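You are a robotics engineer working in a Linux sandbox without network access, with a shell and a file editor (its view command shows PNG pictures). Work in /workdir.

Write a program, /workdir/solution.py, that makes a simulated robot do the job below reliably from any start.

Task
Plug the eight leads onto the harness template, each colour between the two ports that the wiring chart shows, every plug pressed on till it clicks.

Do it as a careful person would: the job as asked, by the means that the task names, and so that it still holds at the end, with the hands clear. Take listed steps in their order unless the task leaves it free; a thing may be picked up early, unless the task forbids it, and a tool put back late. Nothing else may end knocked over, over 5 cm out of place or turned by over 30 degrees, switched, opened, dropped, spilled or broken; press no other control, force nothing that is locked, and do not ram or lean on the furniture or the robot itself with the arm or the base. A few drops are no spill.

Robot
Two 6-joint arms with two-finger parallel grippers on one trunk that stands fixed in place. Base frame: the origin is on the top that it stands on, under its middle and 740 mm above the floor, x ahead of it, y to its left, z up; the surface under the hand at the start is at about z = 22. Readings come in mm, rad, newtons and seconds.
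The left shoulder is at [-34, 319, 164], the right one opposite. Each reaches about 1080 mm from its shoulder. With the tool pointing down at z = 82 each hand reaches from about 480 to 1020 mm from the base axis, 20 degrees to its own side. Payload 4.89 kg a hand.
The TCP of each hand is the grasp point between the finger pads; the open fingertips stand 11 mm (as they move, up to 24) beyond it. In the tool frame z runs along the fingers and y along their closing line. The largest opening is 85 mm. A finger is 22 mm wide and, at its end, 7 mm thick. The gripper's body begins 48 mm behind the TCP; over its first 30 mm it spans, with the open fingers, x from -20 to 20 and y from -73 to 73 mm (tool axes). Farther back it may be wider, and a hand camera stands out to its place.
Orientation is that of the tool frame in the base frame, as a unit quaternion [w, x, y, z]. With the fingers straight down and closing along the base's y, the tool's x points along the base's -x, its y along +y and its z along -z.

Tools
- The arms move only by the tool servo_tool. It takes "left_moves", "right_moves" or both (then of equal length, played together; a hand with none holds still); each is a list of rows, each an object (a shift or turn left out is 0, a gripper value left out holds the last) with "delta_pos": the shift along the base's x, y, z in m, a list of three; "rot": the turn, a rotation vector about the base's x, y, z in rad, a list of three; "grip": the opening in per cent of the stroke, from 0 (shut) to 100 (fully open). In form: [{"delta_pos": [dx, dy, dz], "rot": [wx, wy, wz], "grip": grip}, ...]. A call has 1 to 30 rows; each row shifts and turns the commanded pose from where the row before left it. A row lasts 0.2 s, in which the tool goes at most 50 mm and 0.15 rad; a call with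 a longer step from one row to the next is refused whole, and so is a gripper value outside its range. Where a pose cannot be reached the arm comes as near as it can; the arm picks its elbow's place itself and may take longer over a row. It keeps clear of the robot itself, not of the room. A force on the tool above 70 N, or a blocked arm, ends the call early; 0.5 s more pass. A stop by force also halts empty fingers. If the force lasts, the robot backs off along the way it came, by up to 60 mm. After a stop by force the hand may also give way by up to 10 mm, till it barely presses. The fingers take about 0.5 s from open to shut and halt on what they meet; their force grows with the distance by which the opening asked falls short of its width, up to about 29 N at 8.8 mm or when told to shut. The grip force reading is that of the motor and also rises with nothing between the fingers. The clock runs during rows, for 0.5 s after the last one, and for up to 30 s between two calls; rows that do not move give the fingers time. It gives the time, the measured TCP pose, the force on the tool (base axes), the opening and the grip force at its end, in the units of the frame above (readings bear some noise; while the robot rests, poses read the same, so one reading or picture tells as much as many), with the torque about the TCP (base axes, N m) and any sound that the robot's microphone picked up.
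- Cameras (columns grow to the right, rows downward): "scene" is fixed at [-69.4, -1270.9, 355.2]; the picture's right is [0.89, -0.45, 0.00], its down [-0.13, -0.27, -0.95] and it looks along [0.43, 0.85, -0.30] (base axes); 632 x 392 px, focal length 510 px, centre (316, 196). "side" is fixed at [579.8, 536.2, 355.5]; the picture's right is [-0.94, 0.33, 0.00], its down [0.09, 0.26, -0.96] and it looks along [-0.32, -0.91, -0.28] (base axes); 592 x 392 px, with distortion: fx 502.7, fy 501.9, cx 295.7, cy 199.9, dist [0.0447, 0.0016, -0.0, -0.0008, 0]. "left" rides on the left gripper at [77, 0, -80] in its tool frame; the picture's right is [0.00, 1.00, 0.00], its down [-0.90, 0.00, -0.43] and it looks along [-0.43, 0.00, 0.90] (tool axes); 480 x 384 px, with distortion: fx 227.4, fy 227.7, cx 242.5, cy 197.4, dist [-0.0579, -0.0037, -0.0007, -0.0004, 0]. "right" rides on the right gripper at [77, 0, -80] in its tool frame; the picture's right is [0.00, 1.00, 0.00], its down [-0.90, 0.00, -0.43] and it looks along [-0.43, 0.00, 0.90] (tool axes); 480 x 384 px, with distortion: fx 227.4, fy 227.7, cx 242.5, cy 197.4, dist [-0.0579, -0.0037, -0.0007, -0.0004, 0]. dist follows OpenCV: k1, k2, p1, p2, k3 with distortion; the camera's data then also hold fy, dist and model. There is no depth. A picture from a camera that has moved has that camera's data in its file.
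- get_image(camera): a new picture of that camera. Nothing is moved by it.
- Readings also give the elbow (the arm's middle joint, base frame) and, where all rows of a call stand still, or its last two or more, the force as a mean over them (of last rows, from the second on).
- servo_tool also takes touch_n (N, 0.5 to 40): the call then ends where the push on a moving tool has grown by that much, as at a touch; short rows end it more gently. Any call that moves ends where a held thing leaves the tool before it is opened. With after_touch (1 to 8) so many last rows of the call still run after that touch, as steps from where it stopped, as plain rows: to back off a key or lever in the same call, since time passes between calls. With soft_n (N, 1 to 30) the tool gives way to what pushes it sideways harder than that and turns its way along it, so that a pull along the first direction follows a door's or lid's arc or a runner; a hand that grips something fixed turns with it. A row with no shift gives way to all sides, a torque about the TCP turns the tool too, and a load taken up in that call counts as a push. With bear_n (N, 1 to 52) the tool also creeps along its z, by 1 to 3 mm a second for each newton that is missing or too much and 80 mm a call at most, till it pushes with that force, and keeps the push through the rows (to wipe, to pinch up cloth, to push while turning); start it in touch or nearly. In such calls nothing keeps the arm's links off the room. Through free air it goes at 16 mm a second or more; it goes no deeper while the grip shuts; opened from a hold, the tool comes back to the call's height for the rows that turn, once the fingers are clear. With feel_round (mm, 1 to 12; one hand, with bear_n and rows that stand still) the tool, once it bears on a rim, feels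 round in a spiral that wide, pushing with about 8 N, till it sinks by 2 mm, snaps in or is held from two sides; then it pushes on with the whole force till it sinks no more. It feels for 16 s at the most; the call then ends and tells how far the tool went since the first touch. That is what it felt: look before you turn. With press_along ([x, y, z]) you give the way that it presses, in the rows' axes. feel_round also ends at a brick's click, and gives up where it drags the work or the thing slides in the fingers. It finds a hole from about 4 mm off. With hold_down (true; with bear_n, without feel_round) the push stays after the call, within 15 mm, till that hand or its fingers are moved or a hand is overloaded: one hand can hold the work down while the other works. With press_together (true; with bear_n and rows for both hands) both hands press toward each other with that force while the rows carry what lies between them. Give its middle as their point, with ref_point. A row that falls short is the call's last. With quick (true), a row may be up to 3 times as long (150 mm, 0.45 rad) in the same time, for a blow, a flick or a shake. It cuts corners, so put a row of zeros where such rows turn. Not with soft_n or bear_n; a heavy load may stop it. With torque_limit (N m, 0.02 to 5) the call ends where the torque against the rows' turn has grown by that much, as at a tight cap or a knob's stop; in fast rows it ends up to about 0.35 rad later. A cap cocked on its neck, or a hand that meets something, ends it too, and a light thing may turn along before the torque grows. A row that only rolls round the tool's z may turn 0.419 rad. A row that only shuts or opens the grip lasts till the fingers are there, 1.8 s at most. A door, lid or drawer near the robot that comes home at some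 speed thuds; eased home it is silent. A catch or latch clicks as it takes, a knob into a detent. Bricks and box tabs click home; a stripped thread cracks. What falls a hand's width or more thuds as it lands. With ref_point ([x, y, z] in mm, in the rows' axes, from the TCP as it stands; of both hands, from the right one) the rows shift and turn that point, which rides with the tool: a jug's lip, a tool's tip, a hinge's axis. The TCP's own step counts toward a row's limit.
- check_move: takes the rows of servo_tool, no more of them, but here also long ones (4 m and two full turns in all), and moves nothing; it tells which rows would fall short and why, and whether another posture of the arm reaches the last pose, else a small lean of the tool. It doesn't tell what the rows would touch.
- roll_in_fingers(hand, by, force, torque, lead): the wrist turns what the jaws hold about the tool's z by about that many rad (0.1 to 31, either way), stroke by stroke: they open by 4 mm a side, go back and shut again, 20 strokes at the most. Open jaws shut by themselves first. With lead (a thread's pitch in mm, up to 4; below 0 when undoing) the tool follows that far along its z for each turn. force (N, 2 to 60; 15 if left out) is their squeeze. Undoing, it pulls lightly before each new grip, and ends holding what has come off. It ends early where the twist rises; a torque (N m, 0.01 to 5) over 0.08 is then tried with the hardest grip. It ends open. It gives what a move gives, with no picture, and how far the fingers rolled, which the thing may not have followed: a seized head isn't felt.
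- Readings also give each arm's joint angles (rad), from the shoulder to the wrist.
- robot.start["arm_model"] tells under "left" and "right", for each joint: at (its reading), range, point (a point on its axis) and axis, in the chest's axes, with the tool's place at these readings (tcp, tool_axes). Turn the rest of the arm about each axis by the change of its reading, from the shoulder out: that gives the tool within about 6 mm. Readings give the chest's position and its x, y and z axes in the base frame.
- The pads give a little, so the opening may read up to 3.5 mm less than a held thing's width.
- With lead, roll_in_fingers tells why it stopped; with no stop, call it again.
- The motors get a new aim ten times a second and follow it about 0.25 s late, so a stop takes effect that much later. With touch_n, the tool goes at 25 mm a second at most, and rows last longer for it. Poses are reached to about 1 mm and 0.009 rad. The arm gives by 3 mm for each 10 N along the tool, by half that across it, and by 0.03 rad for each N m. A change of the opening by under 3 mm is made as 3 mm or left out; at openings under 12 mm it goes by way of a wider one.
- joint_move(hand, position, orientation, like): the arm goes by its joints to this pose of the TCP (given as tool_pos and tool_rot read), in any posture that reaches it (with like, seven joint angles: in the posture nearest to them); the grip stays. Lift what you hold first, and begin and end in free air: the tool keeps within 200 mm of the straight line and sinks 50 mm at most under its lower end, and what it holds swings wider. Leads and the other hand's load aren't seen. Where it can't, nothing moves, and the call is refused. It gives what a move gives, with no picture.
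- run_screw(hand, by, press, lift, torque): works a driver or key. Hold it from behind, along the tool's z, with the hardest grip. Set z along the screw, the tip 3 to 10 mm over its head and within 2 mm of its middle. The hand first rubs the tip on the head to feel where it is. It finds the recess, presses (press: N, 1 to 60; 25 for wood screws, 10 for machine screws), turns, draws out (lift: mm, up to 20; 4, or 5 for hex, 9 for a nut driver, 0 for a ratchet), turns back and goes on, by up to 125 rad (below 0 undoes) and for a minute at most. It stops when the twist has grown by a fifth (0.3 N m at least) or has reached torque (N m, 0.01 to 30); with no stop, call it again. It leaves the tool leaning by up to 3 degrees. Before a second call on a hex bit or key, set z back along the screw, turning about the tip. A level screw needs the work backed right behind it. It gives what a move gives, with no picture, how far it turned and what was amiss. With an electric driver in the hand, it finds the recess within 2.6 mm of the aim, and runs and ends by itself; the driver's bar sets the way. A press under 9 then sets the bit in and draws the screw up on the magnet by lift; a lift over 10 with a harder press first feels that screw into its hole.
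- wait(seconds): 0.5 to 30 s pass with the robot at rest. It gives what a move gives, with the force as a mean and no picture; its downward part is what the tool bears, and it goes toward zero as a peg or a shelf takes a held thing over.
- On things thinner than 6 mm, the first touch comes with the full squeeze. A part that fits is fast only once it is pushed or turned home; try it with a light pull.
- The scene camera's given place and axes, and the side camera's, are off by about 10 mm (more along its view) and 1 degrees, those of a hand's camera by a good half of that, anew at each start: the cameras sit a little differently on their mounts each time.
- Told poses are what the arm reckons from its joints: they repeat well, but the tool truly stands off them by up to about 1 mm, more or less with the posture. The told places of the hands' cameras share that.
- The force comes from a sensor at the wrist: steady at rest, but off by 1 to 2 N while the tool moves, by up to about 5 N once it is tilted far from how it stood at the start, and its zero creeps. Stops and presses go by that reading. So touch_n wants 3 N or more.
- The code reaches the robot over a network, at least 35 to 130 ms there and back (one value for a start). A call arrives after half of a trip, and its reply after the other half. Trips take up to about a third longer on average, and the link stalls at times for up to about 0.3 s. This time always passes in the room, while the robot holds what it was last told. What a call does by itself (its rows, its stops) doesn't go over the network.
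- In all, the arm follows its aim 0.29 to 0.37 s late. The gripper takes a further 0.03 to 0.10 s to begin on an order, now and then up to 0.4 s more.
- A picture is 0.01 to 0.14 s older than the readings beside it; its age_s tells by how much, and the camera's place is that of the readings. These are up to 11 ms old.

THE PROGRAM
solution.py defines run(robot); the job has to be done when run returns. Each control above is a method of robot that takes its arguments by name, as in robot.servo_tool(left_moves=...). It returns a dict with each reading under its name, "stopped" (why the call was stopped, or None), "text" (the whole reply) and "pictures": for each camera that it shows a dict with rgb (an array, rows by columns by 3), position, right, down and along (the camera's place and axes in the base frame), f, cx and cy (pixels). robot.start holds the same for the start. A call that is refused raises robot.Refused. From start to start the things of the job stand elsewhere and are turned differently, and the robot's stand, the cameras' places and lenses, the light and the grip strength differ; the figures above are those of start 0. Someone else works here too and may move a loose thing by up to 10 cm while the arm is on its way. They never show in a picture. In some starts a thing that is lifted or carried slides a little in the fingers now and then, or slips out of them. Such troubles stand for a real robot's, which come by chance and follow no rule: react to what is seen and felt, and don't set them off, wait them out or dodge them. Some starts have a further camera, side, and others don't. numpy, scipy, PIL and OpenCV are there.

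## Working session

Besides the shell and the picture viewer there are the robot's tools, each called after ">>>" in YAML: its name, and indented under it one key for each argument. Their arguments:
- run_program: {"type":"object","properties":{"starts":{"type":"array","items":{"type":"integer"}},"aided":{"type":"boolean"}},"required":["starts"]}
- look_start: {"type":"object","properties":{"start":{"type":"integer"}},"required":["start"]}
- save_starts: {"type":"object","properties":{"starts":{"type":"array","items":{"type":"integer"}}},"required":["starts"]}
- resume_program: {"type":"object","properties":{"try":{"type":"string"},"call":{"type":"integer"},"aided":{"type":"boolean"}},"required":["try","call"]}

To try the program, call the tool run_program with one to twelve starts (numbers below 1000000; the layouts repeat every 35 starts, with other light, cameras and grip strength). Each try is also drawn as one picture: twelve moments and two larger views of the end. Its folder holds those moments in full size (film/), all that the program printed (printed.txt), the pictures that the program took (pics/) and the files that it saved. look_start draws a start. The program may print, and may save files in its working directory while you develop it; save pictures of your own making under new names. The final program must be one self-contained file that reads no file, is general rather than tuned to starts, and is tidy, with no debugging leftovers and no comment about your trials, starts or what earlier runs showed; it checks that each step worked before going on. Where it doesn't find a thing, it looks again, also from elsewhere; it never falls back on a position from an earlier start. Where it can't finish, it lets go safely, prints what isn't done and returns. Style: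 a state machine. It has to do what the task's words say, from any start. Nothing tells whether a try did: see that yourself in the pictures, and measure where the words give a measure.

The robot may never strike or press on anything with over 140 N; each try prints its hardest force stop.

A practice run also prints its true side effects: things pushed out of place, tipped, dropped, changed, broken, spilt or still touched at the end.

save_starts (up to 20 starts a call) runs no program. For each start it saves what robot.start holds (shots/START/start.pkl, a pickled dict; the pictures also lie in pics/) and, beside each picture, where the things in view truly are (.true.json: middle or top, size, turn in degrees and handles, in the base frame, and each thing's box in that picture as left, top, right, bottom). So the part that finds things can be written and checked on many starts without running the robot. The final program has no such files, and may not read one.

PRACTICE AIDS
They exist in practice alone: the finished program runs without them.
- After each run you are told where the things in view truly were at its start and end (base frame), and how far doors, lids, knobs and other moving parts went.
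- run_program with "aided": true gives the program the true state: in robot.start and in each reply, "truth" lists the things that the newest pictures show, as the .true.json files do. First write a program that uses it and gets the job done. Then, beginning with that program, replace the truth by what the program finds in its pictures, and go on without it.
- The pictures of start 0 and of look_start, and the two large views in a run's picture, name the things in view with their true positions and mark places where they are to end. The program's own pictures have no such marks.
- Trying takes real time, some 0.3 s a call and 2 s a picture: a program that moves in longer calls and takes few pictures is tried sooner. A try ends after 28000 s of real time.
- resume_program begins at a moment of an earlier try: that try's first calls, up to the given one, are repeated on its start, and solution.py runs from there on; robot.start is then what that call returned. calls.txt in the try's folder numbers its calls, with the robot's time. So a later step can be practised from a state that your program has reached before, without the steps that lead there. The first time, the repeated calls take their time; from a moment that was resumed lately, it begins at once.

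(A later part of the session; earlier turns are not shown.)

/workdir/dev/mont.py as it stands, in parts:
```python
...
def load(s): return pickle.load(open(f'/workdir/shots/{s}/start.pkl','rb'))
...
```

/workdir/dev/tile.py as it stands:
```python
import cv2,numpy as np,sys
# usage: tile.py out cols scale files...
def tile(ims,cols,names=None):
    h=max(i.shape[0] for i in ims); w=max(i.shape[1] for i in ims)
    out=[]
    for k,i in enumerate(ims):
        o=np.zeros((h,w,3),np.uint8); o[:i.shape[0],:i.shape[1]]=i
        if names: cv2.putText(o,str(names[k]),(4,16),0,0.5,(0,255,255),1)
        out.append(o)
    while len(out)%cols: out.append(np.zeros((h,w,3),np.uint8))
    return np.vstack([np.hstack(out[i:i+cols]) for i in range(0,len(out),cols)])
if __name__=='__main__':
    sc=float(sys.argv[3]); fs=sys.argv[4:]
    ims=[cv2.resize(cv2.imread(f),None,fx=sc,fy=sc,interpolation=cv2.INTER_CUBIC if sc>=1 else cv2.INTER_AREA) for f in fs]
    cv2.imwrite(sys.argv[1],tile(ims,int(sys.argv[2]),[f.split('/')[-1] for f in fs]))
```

View /workdir/dev/a.png

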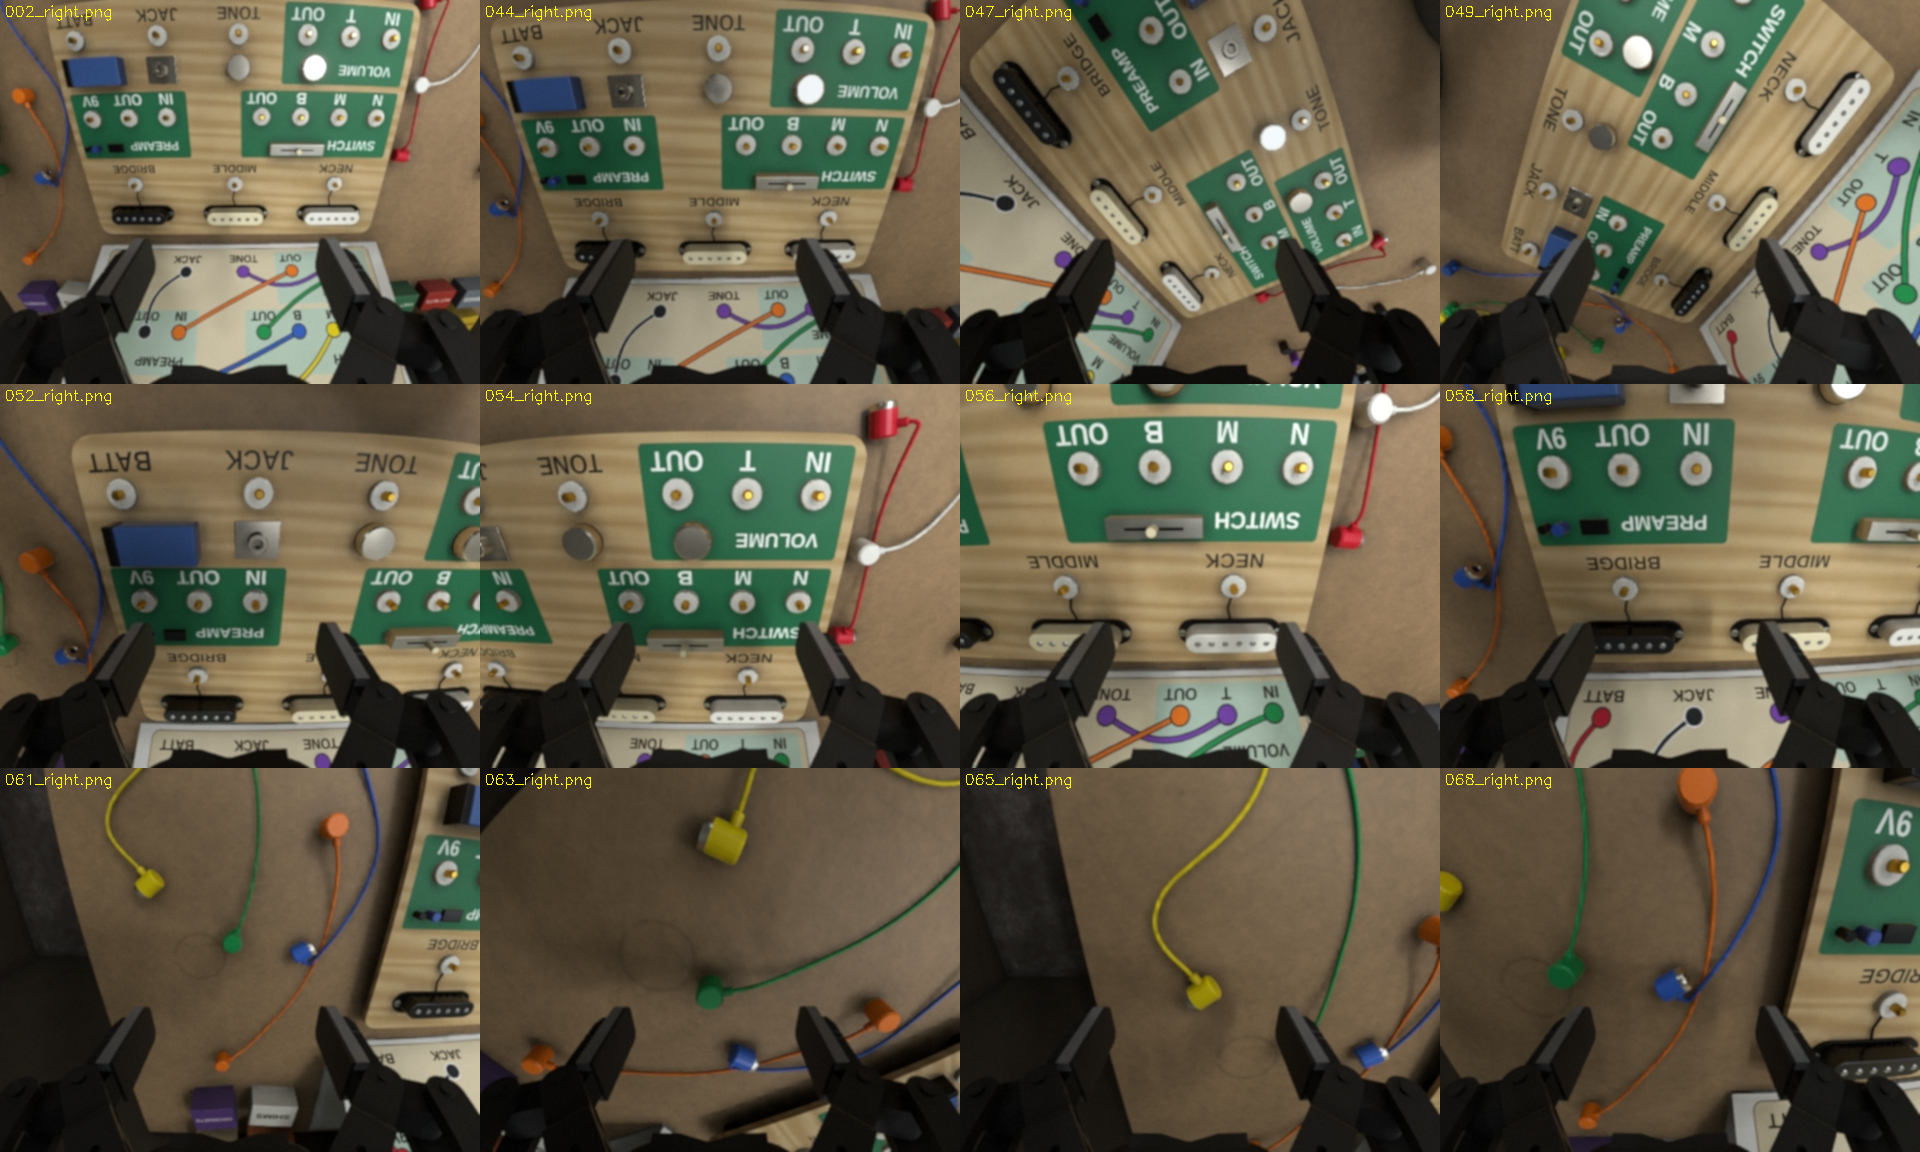

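View /workdir/dev/b.png

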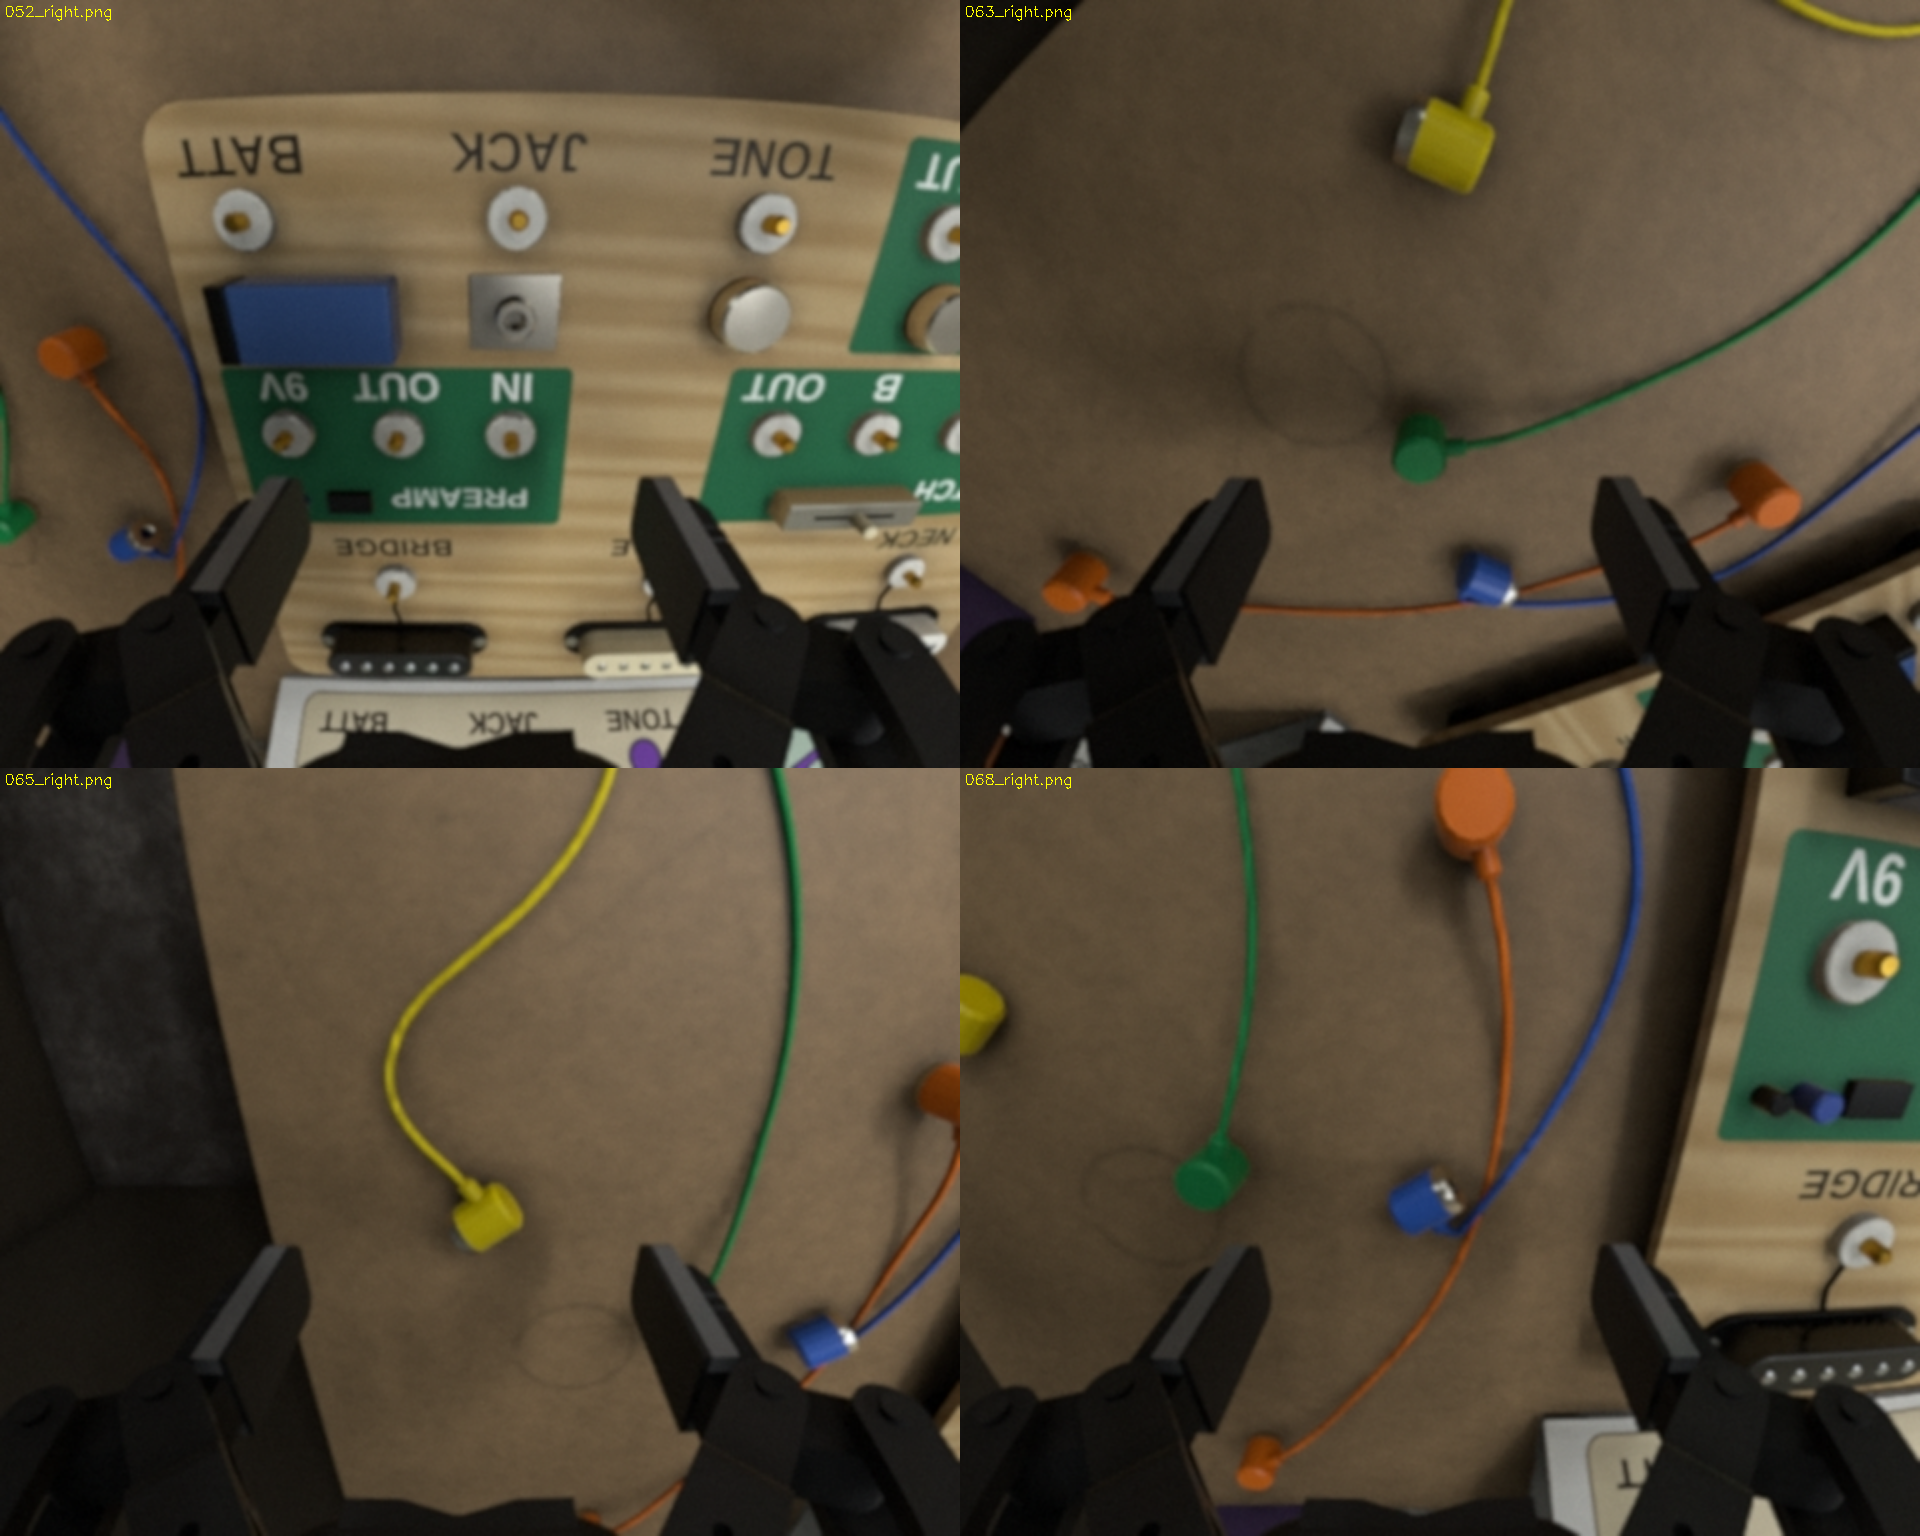

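```bash
cd /workdir; cat > dev/cam.py <<'E'
import numpy as np, cv2, json
from scipy.spatial.transform import Rotation as Rot
class View:
    def __init__(s,d,rgb=None):
        s.rgb=d['rgb'] if rgb is None else rgb
        s.p=np.array(d['position'],float)
        M=np.array([d['right'],d['down'],d['along']],float).T
        u,_,vt=np.linalg.svd(M); s.R=u@vt
        s.fx=d['f']; s.fy=d.get('fy',d['f']); s.cx=d['cx']; s.cy=d['cy']
        s.dist=np.array(d.get('dist',np.zeros(5)),float)
    def project(s,P):
        c=(np.asarray(P,float)-s.p)@s.R
        z=np.maximum(c[...,2],1e-3); x=c[...,0]/z; y=c[...,1]/z
        k1,k2,p1,p2,k3=s.dist; r2=x*x+y*y; rr=np.minimum(r2,3.0)
        g=1+k1*rr+k2*rr*rr+k3*rr**3
        xd=x*g+2*p1*x*y+p2*(r2+2*x*x); yd=y*g+p1*(r2+2*y*y)+2*p2*x*y
        return np.stack([s.fx*xd+s.cx,s.fy*yd+s.cy],-1)
    def ray(s,uv):
        uv=np.asarray(uv,float)
        xd=(uv[...,0]-s.cx)/s.fx; yd=(uv[...,1]-s.cy)/s.fy
        x,y=xd.copy(),yd.copy(); k1,k2,p1,p2,k3=s.dist
        for _ in range(12):
            r2=x*x+y*y; g=1+k1*r2+k2*r2*r2+k3*r2**3
            x,y=(xd-2*p1*x*y-p2*(r2+2*x*x))/g,(yd-p1*(r2+2*y*y)-2*p2*x*y)/g
        d=np.stack([x,y,np.ones_like(x)],-1)@s.R.T
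        return d/np.linalg.norm(d,axis=-1,keepdims=True)
    def at_z(s,uv,z):
        d=s.ray(uv); return s.p+d*((z-s.p[2])/d[...,2])[...,None]
    def ortho(s,x0,x1,y0,y1,z,res):
        X,Y=np.meshgrid(np.arange(x0,x1,res),np.arange(y0,y1,res),indexing='ij')
        uv=s.project(np.stack([X,Y,np.full_like(X,z)],-1)).astype(np.float32)
        return cv2.remap(s.rgb,uv[...,0],uv[...,1],cv2.INTER_CUBIC)
def loadpic(base):
    d=json.load(open(base+'.json')); return View(d,cv2.imread(base+'.png')[:,:,::-1].copy())
E
cd dev; python3 -c "
from cam import *
from tile import tile
ims=[]
for n in ('044','047','052','056'):
    v=loadpic('../runs/003_start0/pics/'+n+'_right')
    im=v.ortho(220.,540.,-590.,-170.,22.,0.5)[:,:,::-1].copy()
    for x in range(250,540,50): cv2.line(im,(0,(x-220)*2),(15,(x-220)*2),(0,0,255)); cv2.putText(im,str(x),(0,(x-220)*2),0,.4,(0,0,255))
    for y in range(-550,-170,50): cv2.line(im,((y+590)*2,0),((y+590)*2,15),(0,0,255)); cv2.putText(im,str(y),((y+590)*2,25),0,.4,(0,0,255))
    ims.append(im)
cv2.imwrite('a.png',tile(ims,2))
import pickle
L=pickle.load(open('../runs/003_start0/log.pkl','rb'))
print({k:v for k,v in L[1]['pictures']['right'].items() if k!='rgb'}, L[1]['taken'])
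"
```

```text
{'position': array([ 303.3, -379.2,  230.3]), 'right': array([0.0015, 1.    , 0.0012]), 'down': array([ 0.9026, -0.0019,  0.4305]), 'along': array([ 4.305e-01,  3.000e-04, -9.026e-01]), 'f': 227.4, 'cx': 242.5, 'cy': 197.4, 'fy': 227.7, 'dist': array([-0.0579, -0.0037, -0.0007, -0.0004,  0.    ]), 'model': 'radial', 'age_s': 0.025} 
```

View /workdir/dev/a.png

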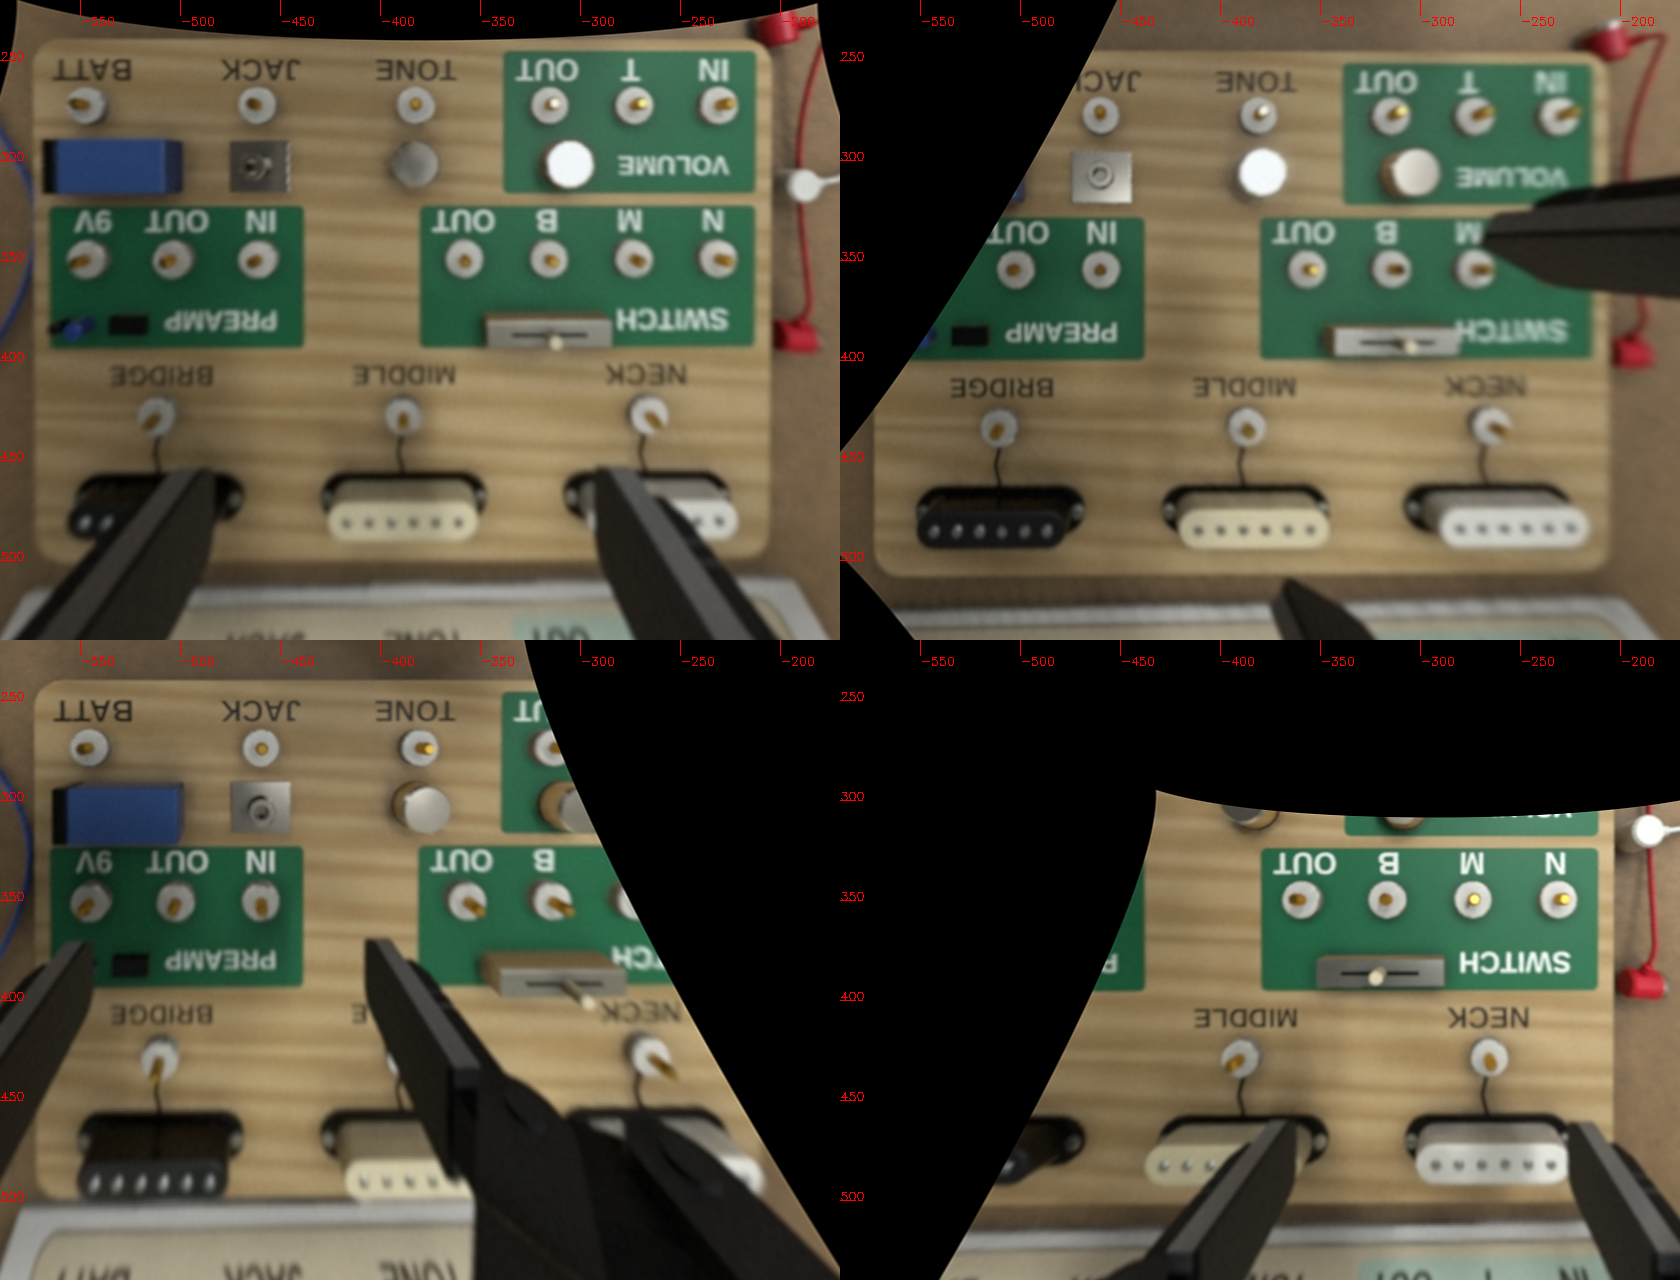

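```bash
cd /workdir/dev; cat > ba0.py <<'E'
from cam import *
from scipy.optimize import least_squares
from scipy.ndimage import map_coordinates, gaussian_filter, gaussian_filter1d
import copy,sys
views=[loadpic('../runs/003_start0/pics/'+n+'_right') for n in ('000','002','044','047','049','052','054','056','058','061','068')]
ports=np.array([[275,-546],[275,-461],[275,-383],[275,-315],[275,-273],[275,-231],[352,-546],[352,-504],[352,-461],[352,-358],[352,-315],[352,-273],[352,-231],[430,-512],[430,-389],[430,-266]],float)
rects=np.array([[248,318,-339,-213],[326,396,-380,-213],[326,396,-565,-439]],float)
def unpack(x):
    return dict(t=x[:3],w=x[3:6],f=x[6],zs=x[7],zd=x[8],r=x[9],yaw=x[10],rects=x[11:23].reshape(3,4),ports=x[23:].reshape(16,2))
x=np.r_[0,0,0,0,0,0,1,22,25,9,0,rects.ravel(),ports.ravel()]
def corr(v,q):
    v=copy.copy(v); v.p=v.p+v.R@q['t']; v.R=v.R@Rot.from_rotvec(q['w']).as_matrix(); v.fx*=q['f']; v.fy*=q['f']; return v
def model(q):
    P=[];N=[];K=[]
    for x0,x1,y0,y1 in q['rects']:
        for s in np.linspace(0.08,0.92,14):
            P+=[[x0+(x1-x0)*s,y0,q['zs']],[x0+(x1-x0)*s,y1,q['zs']],[x0,y0+(y1-y0)*s,q['zs']],[x1,y0+(y1-y0)*s,q['zs']]]
            N+=[[0,-1,0],[0,1,0],[-1,0,0],[1,0,0]];K+=[0]*4
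    for px,py in q['ports']:
        for a in np.linspace(0,2*np.pi,20,endpoint=False):
            P.append([px+q['r']*np.cos(a),py+q['r']*np.sin(a),q['zd']]);N.append([np.cos(a),np.sin(a),0]);K.append(1)
    Rz=Rot.from_euler('z',q['yaw']).as_matrix(); c=np.array([372,-389,0])
    return (np.array(P)-c)@Rz.T+c,np.array(N,float)@Rz.T,np.array(K)
for it,rng in enumerate([7,5,3,2,1.5,1.5]):
    q=unpack(x); P,N,K=model(q); obs=[]
    for v0 in views:
        v=corr(v0,q); im=v.rgb.astype(float)
        uv=v.project(P); T=np.cross(N,[0,0,1]); t=v.project(P+0.5*T)-uv; t/=np.linalg.norm(t,axis=1,keepdims=True)
        n=np.c_[t[:,1],-t[:,0]]; o=v.project(P+0.5*N)-uv; n*=np.sign((n*o).sum(1))[:,None]
        sc=np.abs((n*o).sum(1))*2
        s=np.linspace(-1,1,41)[None]*(np.maximum(rng*sc,2)+2)[:,None]
        pts=uv[:,None]+s[...,None]*n[:,None]
        pr=np.where(K[:,None]==0,map_coordinates(im[...,0],[pts[...,1],pts[...,0]],order=1),-map_coordinates(im[...,2],[pts[...,1],pts[...,0]],order=1))
        g=gaussian_filter1d(pr,2,axis=1,order=1)/(s[:,1]-s[:,0])[:,None]
        i=g[:,4:-4].argmax(1)+4; a=np.arange(len(i))
        d=0.5*(g[a,i-1]-g[a,i+1])/np.minimum(g[a,i-1]-2*g[a,i]+g[a,i+1],-1e-6)
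        e=s[a,i]+d*(s[:,1]-s[:,0])
        ok=(g[a,i]>10)&(i>4)&(i<36)&(uv[:,0]>8)&(uv[:,0]<472)&(uv[:,1]>8)&(uv[:,1]<235)&(((P-v.p)@v.R)[:,2]>30)
        ok&=(K==0)|(((P-v.p)*N).sum(1)>-10)&(np.abs(((P-v.p)*N).sum(1))<0.45*(v.p[2]-25))
        obs.append((ok,(uv+e[:,None]*n)[ok],n[ok]))
    def res(x):
        q=unpack(x); P,_,_=model(q)
        r=[((corr(v,q).project(P[ok])-u)*n).sum(1) for v,(ok,u,n) in zip(views,obs)]
        return np.r_[np.concatenate(r),q['t']/20,(q['f']-1)*(1e3 if len(sys.argv)<2 else 1)]
    r=least_squares(res,x,loss='soft_l1' if it<2 else 'cauchy',f_scale=0.4,x_scale='jac'); x=r.x
    print(it,len(r.fun),np.median(np.abs(r.fun)),x[:11].round(4))
np.set_printoptions(suppress=True)
q=unpack(x); print(q['rects'].round(2)); print(q['ports'].round(2))
P,_,_=model(q)
for v,(ok,u,n) in zip(views,obs):
    rr=((corr(v,q).project(P[ok])-u)*n).sum(1); print(len(rr),np.median(np.abs(rr)).round(3))
import pickle; pickle.dump(q,open('q0.pkl','wb'))
E
time python3 ba0.py; python3 ba0.py f | sed -n 6p
```

```text
0 1815 0.18802582157923092 [ 3.49130e+00 -4.44930e+00  9.88030e+00 -1.00000e-02  5.10000e-03
  3.80000e-03  9.97000e-01  1.04604e+01  1.47130e+01  8.70160e+00
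  8.00000e-04]
1 1829 0.1456477603760044 [ 3.58480e+00 -6.29870e+00  1.35317e+01 -1.00000e-02  5.40000e-03
  3.50000e-03  9.98700e-01  6.09990e+00  1.02818e+01  8.98000e+00
  5.00000e-04]
2 1832 0.14009337762687846 [ 3.59400e+00 -6.03150e+00  1.30348e+01 -1.01000e-02  5.30000e-03
  3.60000e-03  9.98200e-01  6.74480e+00  1.09270e+01  8.99810e+00
  2.00000e-04]
3 1832 0.14560978439266242 [ 3.58800e+00 -6.19180e+00  1.33788e+01 -1.01000e-02  5.40000e-03
  3.60000e-03  9.98200e-01  6.36240e+00  1.05196e+01  9.00800e+00
  1.00000e-04]
4 1832 0.1479167653999281 [ 3.58280e+00 -6.32280e+00  1.36441e+01 -1.01000e-02  5.40000e-03
  3.60000e-03  9.98200e-01  6.06830e+00  1.02151e+01  9.01290e+00
  1.00000e-04]
5 1832 0.147268839746392 [ 3.58260e+00 -6.32730e+00  1.36531e+01 -1.01000e-02  5.40000e-03
  3.60000e-03  9.98200e-01  6.05770e+00  1.02037e+01  9.01300e+00
  1.00000e-04]
[[ 247.13  318.91 -333.23 -205.66]
 [ 325.17  396.99 -375.25 -205.64]
 [ 325.09  396.7  -561.24 -433.83]]
[[ 274.8  -539.25]
 [ 275.12 -455.27]
 [ 275.18 -377.38]
 [ 275.04 -311.3 ]
 [ 275.   -269.33]
 [ 275.01 -227.11]
 [ 351.02 -539.68]
 [ 351.08 -497.49]
 [ 351.12 -455.45]
 [ 351.11 -353.36]
 [ 351.13 -311.32]
 [ 351.18 -269.28]
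 [ 351.16 -227.16]
 [ 428.92 -505.56]
 [ 429.27 -383.27]
 [ 429.24 -261.29]]
295 0.179
285 0.136
268 0.137
186 0.158
170 0.171
114 0.176
167 0.1
145 0.088
138 0.15
32 0.065
28 0.205
  5.00000e-04]
real	0m8.919s
user	0m9.900s
sys	0m0.197s
```

```bash
cd /workdir/dev; cat > lib.py <<'E'
import numpy as np, cv2, copy, pickle
from scipy.spatial.transform import Rotation as Rot
from scipy.optimize import least_squares
from scipy.ndimage import map_coordinates, gaussian_filter1d
from cam import View
np.set_printoptions(suppress=True,precision=2,linewidth=200)
def R_of(q): return Rot.from_quat([q[1],q[2],q[3],q[0]]).as_matrix()
DOWN=np.diag([-1.,1,-1])
def rz(a): return Rot.from_euler('z',a,degrees=True).as_matrix()
def ori(yaw,pitch=0,roll=0):
    return rz(yaw)@Rot.from_euler('y',pitch,degrees=True).as_matrix()@Rot.from_euler('x',roll,degrees=True).as_matrix()@DOWN
PORTS={'BATT':(-96,-156),'JACK':(-96,-72),'TONE':(-96,6),'VOUT':(-96,72),'VT':(-96,114),'VIN':(-96,156),
 '9V':(-20,-156),'POUT':(-20,-114),'PIN':(-20,-72),'SOUT':(-20,30),'SB':(-20,72),'SM':(-20,114),'SN':(-20,156),
 'BRIDGE':(58,-122),'MIDDLE':(58,0),'NECK':(58,122)}
PANELS=[(-124,-52,50,178),(-46,26,8,178),(-46,26,-178,-50)]
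def edge_model():
    P=[];N=[];K=[]
    for x0,x1,y0,y1 in PANELS:
        for s in np.linspace(0.08,0.92,14):
            P+=[[x0+(x1-x0)*s,y0,0],[x0+(x1-x0)*s,y1,0],[x0,y0+(y1-y0)*s,0],[x1,y0+(y1-y0)*s,0]]
            N+=[[0,-1,0],[0,1,0],[-1,0,0],[1,0,0]];K+=[0]*4
    for px,py in PORTS.values():
        for a in np.linspace(0,2*np.pi,20,endpoint=False):
            P.append([px+9*np.cos(a),py+9*np.sin(a),4]);N.append([np.cos(a),np.sin(a),0]);K.append(1)
    return np.array(P,float),np.array(N,float),np.array(K)
EP,EN,EK=edge_model()
def corr(v,m):
    v=copy.copy(v); v.p=v.p+v.R@m[:3]; v.R=v.R@Rot.from_rotvec(m[3:6]).as_matrix(); return v
def place(b,P): return P@rz(b[3]).T+b[:3]
def edges(v,b,rng):
    P=place(b,EP); N=EN@rz(b[3]).T; K=EK; im=v.rgb.astype(float)
    uv=v.project(P); T=np.cross(N,[0,0,1]); t=v.project(P+0.5*T)-uv; t/=np.linalg.norm(t,axis=1,keepdims=True)+1e-9
    n=np.c_[t[:,1],-t[:,0]]; o=v.project(P+0.5*N)-uv; n*=np.sign((n*o).sum(1))[:,None]
    sc=np.abs((n*o).sum(1))*2
    s=np.linspace(-1,1,41)[None]*(np.maximum(rng*sc,2)+2)[:,None]
    pts=uv[:,None]+s[...,None]*n[:,None]
    pr=np.where(K[:,None]==0,map_coordinates(im[...,0],[pts[...,1],pts[...,0]],order=1),-map_coordinates(im[...,2],[pts[...,1],pts[...,0]],order=1))
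    g=gaussian_filter1d(pr,2,axis=1,order=1)/(s[:,1]-s[:,0])[:,None]
    i=g[:,4:-4].argmax(1)+4; a=np.arange(len(i))
    d=0.5*(g[a,i-1]-g[a,i+1])/np.minimum(g[a,i-1]-2*g[a,i]+g[a,i+1],-1e-6)
    e=s[a,i]+d*(s[:,1]-s[:,0])
    ok=(g[a,i]>8)&(i>4)&(i<36)&(uv[:,0]>8)&(uv[:,0]<472)&(uv[:,1]>8)&(uv[:,1]<232)&(((P-v.p)@v.R)[:,2]>30)
    ok&=(K==0)|(((P-v.p)*N).sum(1)>-10)&(np.abs(((P-v.p)*N).sum(1))<0.45*(v.p[2]-25))
    return ok,(uv+e[:,None]*n)[ok],n[ok]
def calibrate(views,b,m,zw=0.01,rngs=(7,5,3,2,1.5)):
    x=np.r_[b,m]
    for it,rng in enumerate(rngs):
        obs=[edges(corr(v,x[4:]),x[:4],rng) for v in views]
        def res(x):
            P=place(x[:4],EP)
            r=[((corr(v,x[4:]).project(P[ok])-u)*n).sum(1) for v,(ok,u,n) in zip(views,obs)]
            return np.r_[np.concatenate(r),x[4:7]/20,(x[2]-22)*zw]
        r=least_squares(res,x,loss='soft_l1' if it<2 else 'cauchy',f_scale=0.4,x_scale='jac'); x=r.x
    return x[:4],x[4:],np.median(np.abs(r.fun))
class Bot:
    def __init__(s,robot):
        s.robot=robot; s.r=robot.start; s.cmd={}; s.log=[]
        for h in ('left','right'): s.sync(h)
    def pose(s,h): return np.array(s.r[h+'_tool_pos'],float),R_of(s.r[h+'_tool_rot'])
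    def sync(s,h): s.cmd[h]=s.pose(h)
    def rows(s,h,way,speed=200,turn=0.6):
        p0,R0=s.cmd[h]; out=[]
        for p,R in way:
            p=np.array(p,float); R=R0 if R is None else R
            d=p-p0; w=Rot.from_matrix(R@R0.T).as_rotvec()
            n=int(max(np.linalg.norm(d)/(speed*.2),np.linalg.norm(w)/(turn*.2))-1e-6)+1
            out+=[{'delta_pos':list(d/n/1000),'rot':list(w/n)} for i in range(n)]
            p0,R0=p,R
        return out,(p0,R0)
    def servo(s,h,rows,quiet=False,**k):
        r=s.robot.servo_tool(**{h+'_moves':rows},**k); s.r=r
        if r['stopped']: s.sync(h)
        if not quiet: s.say(h)
        return r
    def say(s,h,tag=''):
        r=s.r
        extra=[l for l in r['text'].split('\n') if not l.startswith(('left','right','chest','clock'))]
        print(tag,r['clock'],h,r[h+'_tool_pos'],'cmd',s.cmd[h][0],'F',r[h+'_contact_force'],'M',r[h+'_moment'],'op',r[h+'_opening'],r[h+'_grasp_force'],r['stopped'] or '',extra or '',flush=True)
    def path(s,h,way,speed=200,turn=0.6,grip=None,hold=0,quiet=False,**k):
        rows,end=s.rows(h,way,speed,turn); s.cmd[h]=end
        if grip is not None: rows[0]['grip']=grip/85*100
        rows+=[{}]*hold
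        for i in range(0,len(rows),30):
            r=s.servo(h,rows[i:i+30],quiet,**k)
            if r['stopped']: break
        return r
    def go(s,h,p,R=None,**k): return s.path(h,[(p,R)],**k)
    def rel(s,h,d,**k): return s.go(h,s.cmd[h][0]+d,**k)
    def grip(s,h,mm): return s.servo(h,[{'grip':mm/85*100}])
    def wait(s,t): s.r=s.robot.wait(seconds=t); return s.r
    def pic(s,h,tag=''):
        r=s.robot.get_image(camera=h); d=r['pictures'][h]; s.truth=r.get('truth')
        s.log.append((tag,h,d,{k:v for k,v in s.r.items() if k not in('pictures','text','truth')},s.truth)); return View(d)
    def plugs(s,c):
        return [(t['centre'],t['yaw'],t['tilt']) for t in s.truth or [] if t['name']==c+' plug']
    def save(s): pickle.dump(s.log,open('log.pkl','wb'))
def sheet(run,out,cols=4,scale=1,sel=None,crop=None):
    from tile import tile
    L=pickle.load(open(run+'/log.pkl','rb')); ims=[];names=[]
    for i,(tag,h,d,r,t) in enumerate(L):
        if sel is not None and not sel(i,tag,h): continue
        im=d['rgb'][:,:,::-1]
        if crop: im=im[crop[0]:crop[1],crop[2]:crop[3]]
        ims.append(cv2.resize(im,None,fx=scale,fy=scale,interpolation=cv2.INTER_CUBIC if scale>=1 else cv2.INTER_AREA)); names.append(f'{i} {tag} {h}')
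    cv2.imwrite(out,tile(ims,cols,names))
E
cd ..; cat > solution.py <<'E'
import sys; sys.path.insert(0,'/workdir/dev')
from lib import *
def run(robot):
    B=Bot(robot); h='right'
    vs=[]
    for p,R in [([400,-380,170],ori(0)),([380,-400,130],ori(70)),([380,-360,130],ori(-70)),([330,-380,130],ori(0,35)),([400,-380,140],ori(0,-15)),([380,-330,130],ori(0,0,25)),([380,-430,130],ori(0,0,-25))]:
        B.go(h,p,R,hold=2); vs.append(B.pic(h,'cal'))
    b,m,e=calibrate(vs,np.array([371,-386,22,0.]),np.zeros(6)); print(b,m[:3],m[3:]*1000,e)
    B.go(h,[370,-403,70],ori(0),grip=0,hold=2); B.pic(h,'shut')
    B.go(h,[370,-403,50])
    B.go(h,[370,-403,25],speed=10,touch_n=4); B.wait(0.5); B.say(h)
    B.rel(h,[0,0,0]); B.rel(h,[0,0,30])
    pv=place(b,np.array([*PORTS['SOUT'],0.]))
    B.go(h,[pv[0],pv[1],75]); B.go(h,[pv[0],pv[1],35],speed=10,touch_n=4); B.wait(.5); B.say(h)
    B.rel(h,[0,0,60]); B.go(h,[470,-760,100]); B.go(h,[470,-760,30]);  B.go(h,[470,-760,0],speed=10,touch_n=4); B.wait(.5); B.say(h)
    B.rel(h,[0,0,60],grip=30)
    B.go('left',[400,-350,200],ori(-90,0))
    B.save()
E
```

```text
(no output)
```

>>> run_program:
  starts: [0]

```text
start 0: the program ran to its end; ended at 46 s after 31 calls; force stops 0; side effects: none; picture: runs/004_start0/film.png
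truly, at the start (base frame, mm): white lead middle [261.0, -113.0, 6.0]; white plug middle [176.0, -98.0, 10.0], turned 16.0 degrees; white plug middle [315.0, -176.0, 10.0], turned 96.0 degrees; yellow lead middle [265.0, -769.0, 5.0]; yellow plug middle [169.0, -780.0, 10.0], turned 44.0 degrees; yellow plug middle [362.0, -776.0, 8.0], turned -143.0 degrees; blue lead middle [318.0, -614.0, 5.0]; blue plug middle [177.0, -652.0, 10.0], turned 41.0 degrees; blue plug middle [426.0, -640.0, 7.0], turned 32.0 degrees; green lead middle [288.0, -701.0, 5.0]; green plug middle [177.0, -754.0, 10.0], turned 48.0 degrees; green plug middle [410.0, -705.0, 10.0], turned 156.0 degrees; purple lead middle [337.0, 58.0, 6.0]; purple plug middle [250.0, 38.0, 10.0], turned 53.0 degrees; purple plug middle [409.0, 9.0, 10.0], turned 107.0 degrees; orange lead middle [453.0, -645.0, 5.0]
truly, at the end (base frame, mm): white lead middle [261.0, -113.0, 6.0]; white plug middle [176.0, -98.0, 10.0], turned 16.0 degrees; white plug middle [315.0, -176.0, 10.0], turned 96.0 degrees; yellow lead middle [265.0, -769.0, 5.0]; yellow plug middle [169.0, -780.0, 10.0], turned 44.0 degrees; yellow plug middle [362.0, -776.0, 8.0], turned -143.0 degrees; blue lead middle [318.0, -614.0, 5.0]; blue plug middle [177.0, -652.0, 10.0], turned 41.0 degrees; blue plug middle [426.0, -640.0, 7.0], turned 32.0 degrees; green lead middle [288.0, -701.0, 5.0]; green plug middle [177.0, -754.0, 10.0], turned 48.0 degrees; green plug middle [410.0, -705.0, 10.0], turned 156.0 degrees; purple lead middle [337.0, 58.0, 6.0]; purple plug middle [250.0, 38.0, 10.0], turned 53.0 degrees; purple plug middle [409.0, 9.0, 10.0], turned 107.0 degrees; orange lead middle [453.0, -645.0, 5.0]
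22.6 stopped in row 4 (right hand): the force on the tool changed by as much as was asked; the commanded pose now lies on the row's line, as far along as the tool got ["stopped in row 4 (right hand): the force on the tool changed by as much as was asked; the commanded pose now lies on the row's line, as far along as the tool got"]
 27.2 right [369.9, -403.2, 46.0] cmd [ 370.  -403.2   46. ] F [0.1, -0.5, 0.0] M [0.08, 0.01, 0.04] op 0.0 23.3  
 28.1 right [369.9, -403.2, 46.0] cmd [ 370.  -403.2   46. ] F [0.1, -0.3, 0.1] M [0.06, 0.0, 0.04] op 0.0 22.3  
 28.9 right [369.7, -403.0, 76.0] cmd [ 370.  -403.2   76. ] F [-0.3, -0.1, -1.3] M [0.03, -0.03, -0.01] op 0.0 22.3  
 30.0 right [351.1, -353.1, 75.4] cmd [ 350.91 -353.4    75.  ] F [0.3, -0.7, -0.4] M [0.12, 0.03, 0.01] op 0.0 22.9  
 32.6 right [351.6, -353.2, 58.4] cmd [ 351.6 -353.2   58.4] F [-0.1, -1.3, -0.2] M [0.18, -0.03, 0.03] op 0.0 23.2 stopped in row 11 (right hand): the force on the tool changed by as much as was asked; the commanded pose now lies on the row's line, as far along as the tool got ["stopped in row 11 (right hand): the force on the tool changed by as much as was asked; the commanded pose now lies on the row's line, as far along as the tool got"]
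 33.7 right [351.5, -353.2, 58.5] cmd [ 351.6 -353.2   58.4] F [0.0, -1.2, -0.4] M [0.17, -0.02, 0.03] op 0.0 22.5  
 34.7 right [350.4, -353.1, 118.7] cmd [ 351.6 -353.2  118.4] F [0.0, -0.3, -0.5] M [0.05, 0.01, -0.01] op 0.0 22.7  
 37.6 right [469.9, -760.7, 99.2] cmd [ 470. -760.  100.] F [-1.1, -0.2, -0.3] M [0.02, -0.13, 0.01] op 0.0 23.0  
 38.6 right [469.6, -760.3, 29.4] cmd [ 470. -760.   30.] F [-0.4, -0.7, -0.8] M [0.12, -0.06, 0.01] op 0.0 22.6  
 40.2 right [469.7, -760.4, 24.3] cmd [ 469.7 -760.4   24.3] F [-0.7, -0.6, 0.8] M [0.11, -0.08, 0.03] op 0.0 22.7 stopped in row 5 (right hand): the force on the tool changed by as much as was asked; the commanded pose now lies on the row's line, as far along as the tool got ["stopped in row 5 (right hand): the force on the tool changed by as much as was asked; the commanded pose now lies on the row's line, as far along as the tool got"]
 41.2 right [469.8, -760.5, 24.3] cmd [ 469.7 -760.4   24.3] F [-0.6, -0.4, 0.4] M [0.08, -0.07, 0.03] op 0.0 22.8  
 42.3 right [469.4, -760.2, 84.2] cmd [ 469.7 -760.4   84.3] F [-0.8, -0.8, -1.2] M [0.11, -0.12, 0.0] op 30.0 0.0  
 45.9 left [399.4, -349.3, 199.4] cmd [ 400. -350.  200.] F [0.1, 0.1, 0.2] M [-0.03, 0.02, 0.01] op 85.1 0.1
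```

```bash
cd /workdir; cut -c1-200 runs/004_start0/printed.txt | head -12; cd dev; python3 -c "
from lib import *
sheet('../runs/004_start0','a.png',4,1)"
```

```text
 2.1 right [399.7, -380.2, 169.9] cmd [ 400. -380.  170.] F [-0.5, -0.8, -0.7] M [0.11, -0.1, 0.0] op 85.1 0.1  
 5.4 right [379.6, -400.3, 130.6] cmd [ 380. -400.  130.] F [0.8, 0.0, 0.2] M [0.0, 0.11, 0.01] op 85.1 0.0  
 10.7 right [379.8, -359.8, 130.4] cmd [ 380. -360.  130.] F [-0.3, -1.3, -0.7] M [0.18, -0.06, 0.02] op 85.1 0.1  
 14.2 right [329.9, -380.9, 130.6] cmd [ 330. -380.  130.] F [0.0, -0.1, -2.5] M [0.03, 0.2, 0.01] op 85.1 0.0  
 16.9 right [399.9, -380.0, 140.5] cmd [ 400. -380.  140.] F [-0.3, -0.4, 0.3] M [0.03, -0.03, 0.03] op 85.1 0.0  
 19.0 right [380.2, -330.5, 130.3] cmd [ 380. -330.  130.] F [-0.1, -0.8, 0.1] M [0.08, -0.02, 0.02] op 85.1 0.1  
 21.7 right [380.1, -430.0, 130.5] cmd [ 380. -430.  130.] F [-0.3, 0.2, -1.1] M [-0.07, -0.01, -0.01] op 85.1 0.2  
[ 370.91 -383.4    22.49   -0.  ] [ 3.86  1.   -1.58] [-8.25  4.48  2.98] 0.21109564050252838
 23.9 right [369.9, -403.2, 70.2] cmd [ 370. -403.   70.] F [0.9, 0.0, 0.5] M [0.01, 0.12, 0.03] op 0.0 22.5  
 24.8 right [369.5, -403.1, 49.8] cmd [ 370. -403.   50.] F [-0.3, -0.5, 0.3] M [0.09, -0.05, 0.01] op 0.0 22.5  
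 26.2 right [370.0, -403.2, 46.0] cmd [ 370.  -403.2   46. ] F [0.4, -0.4, 0.4] M [0.07, 0.02, 0.04] op 0.0 22.6 stopped in row 4 (right hand): the force on the tool changed by as much as was asked; t
 27.2 right [369.9, -403.2, 46.0] cmd [ 370.  -403.2   46. ] F [0.1, -0.5, 0.0] M [0.08, 0.01, 0.04] op 0.0 23.3  
```

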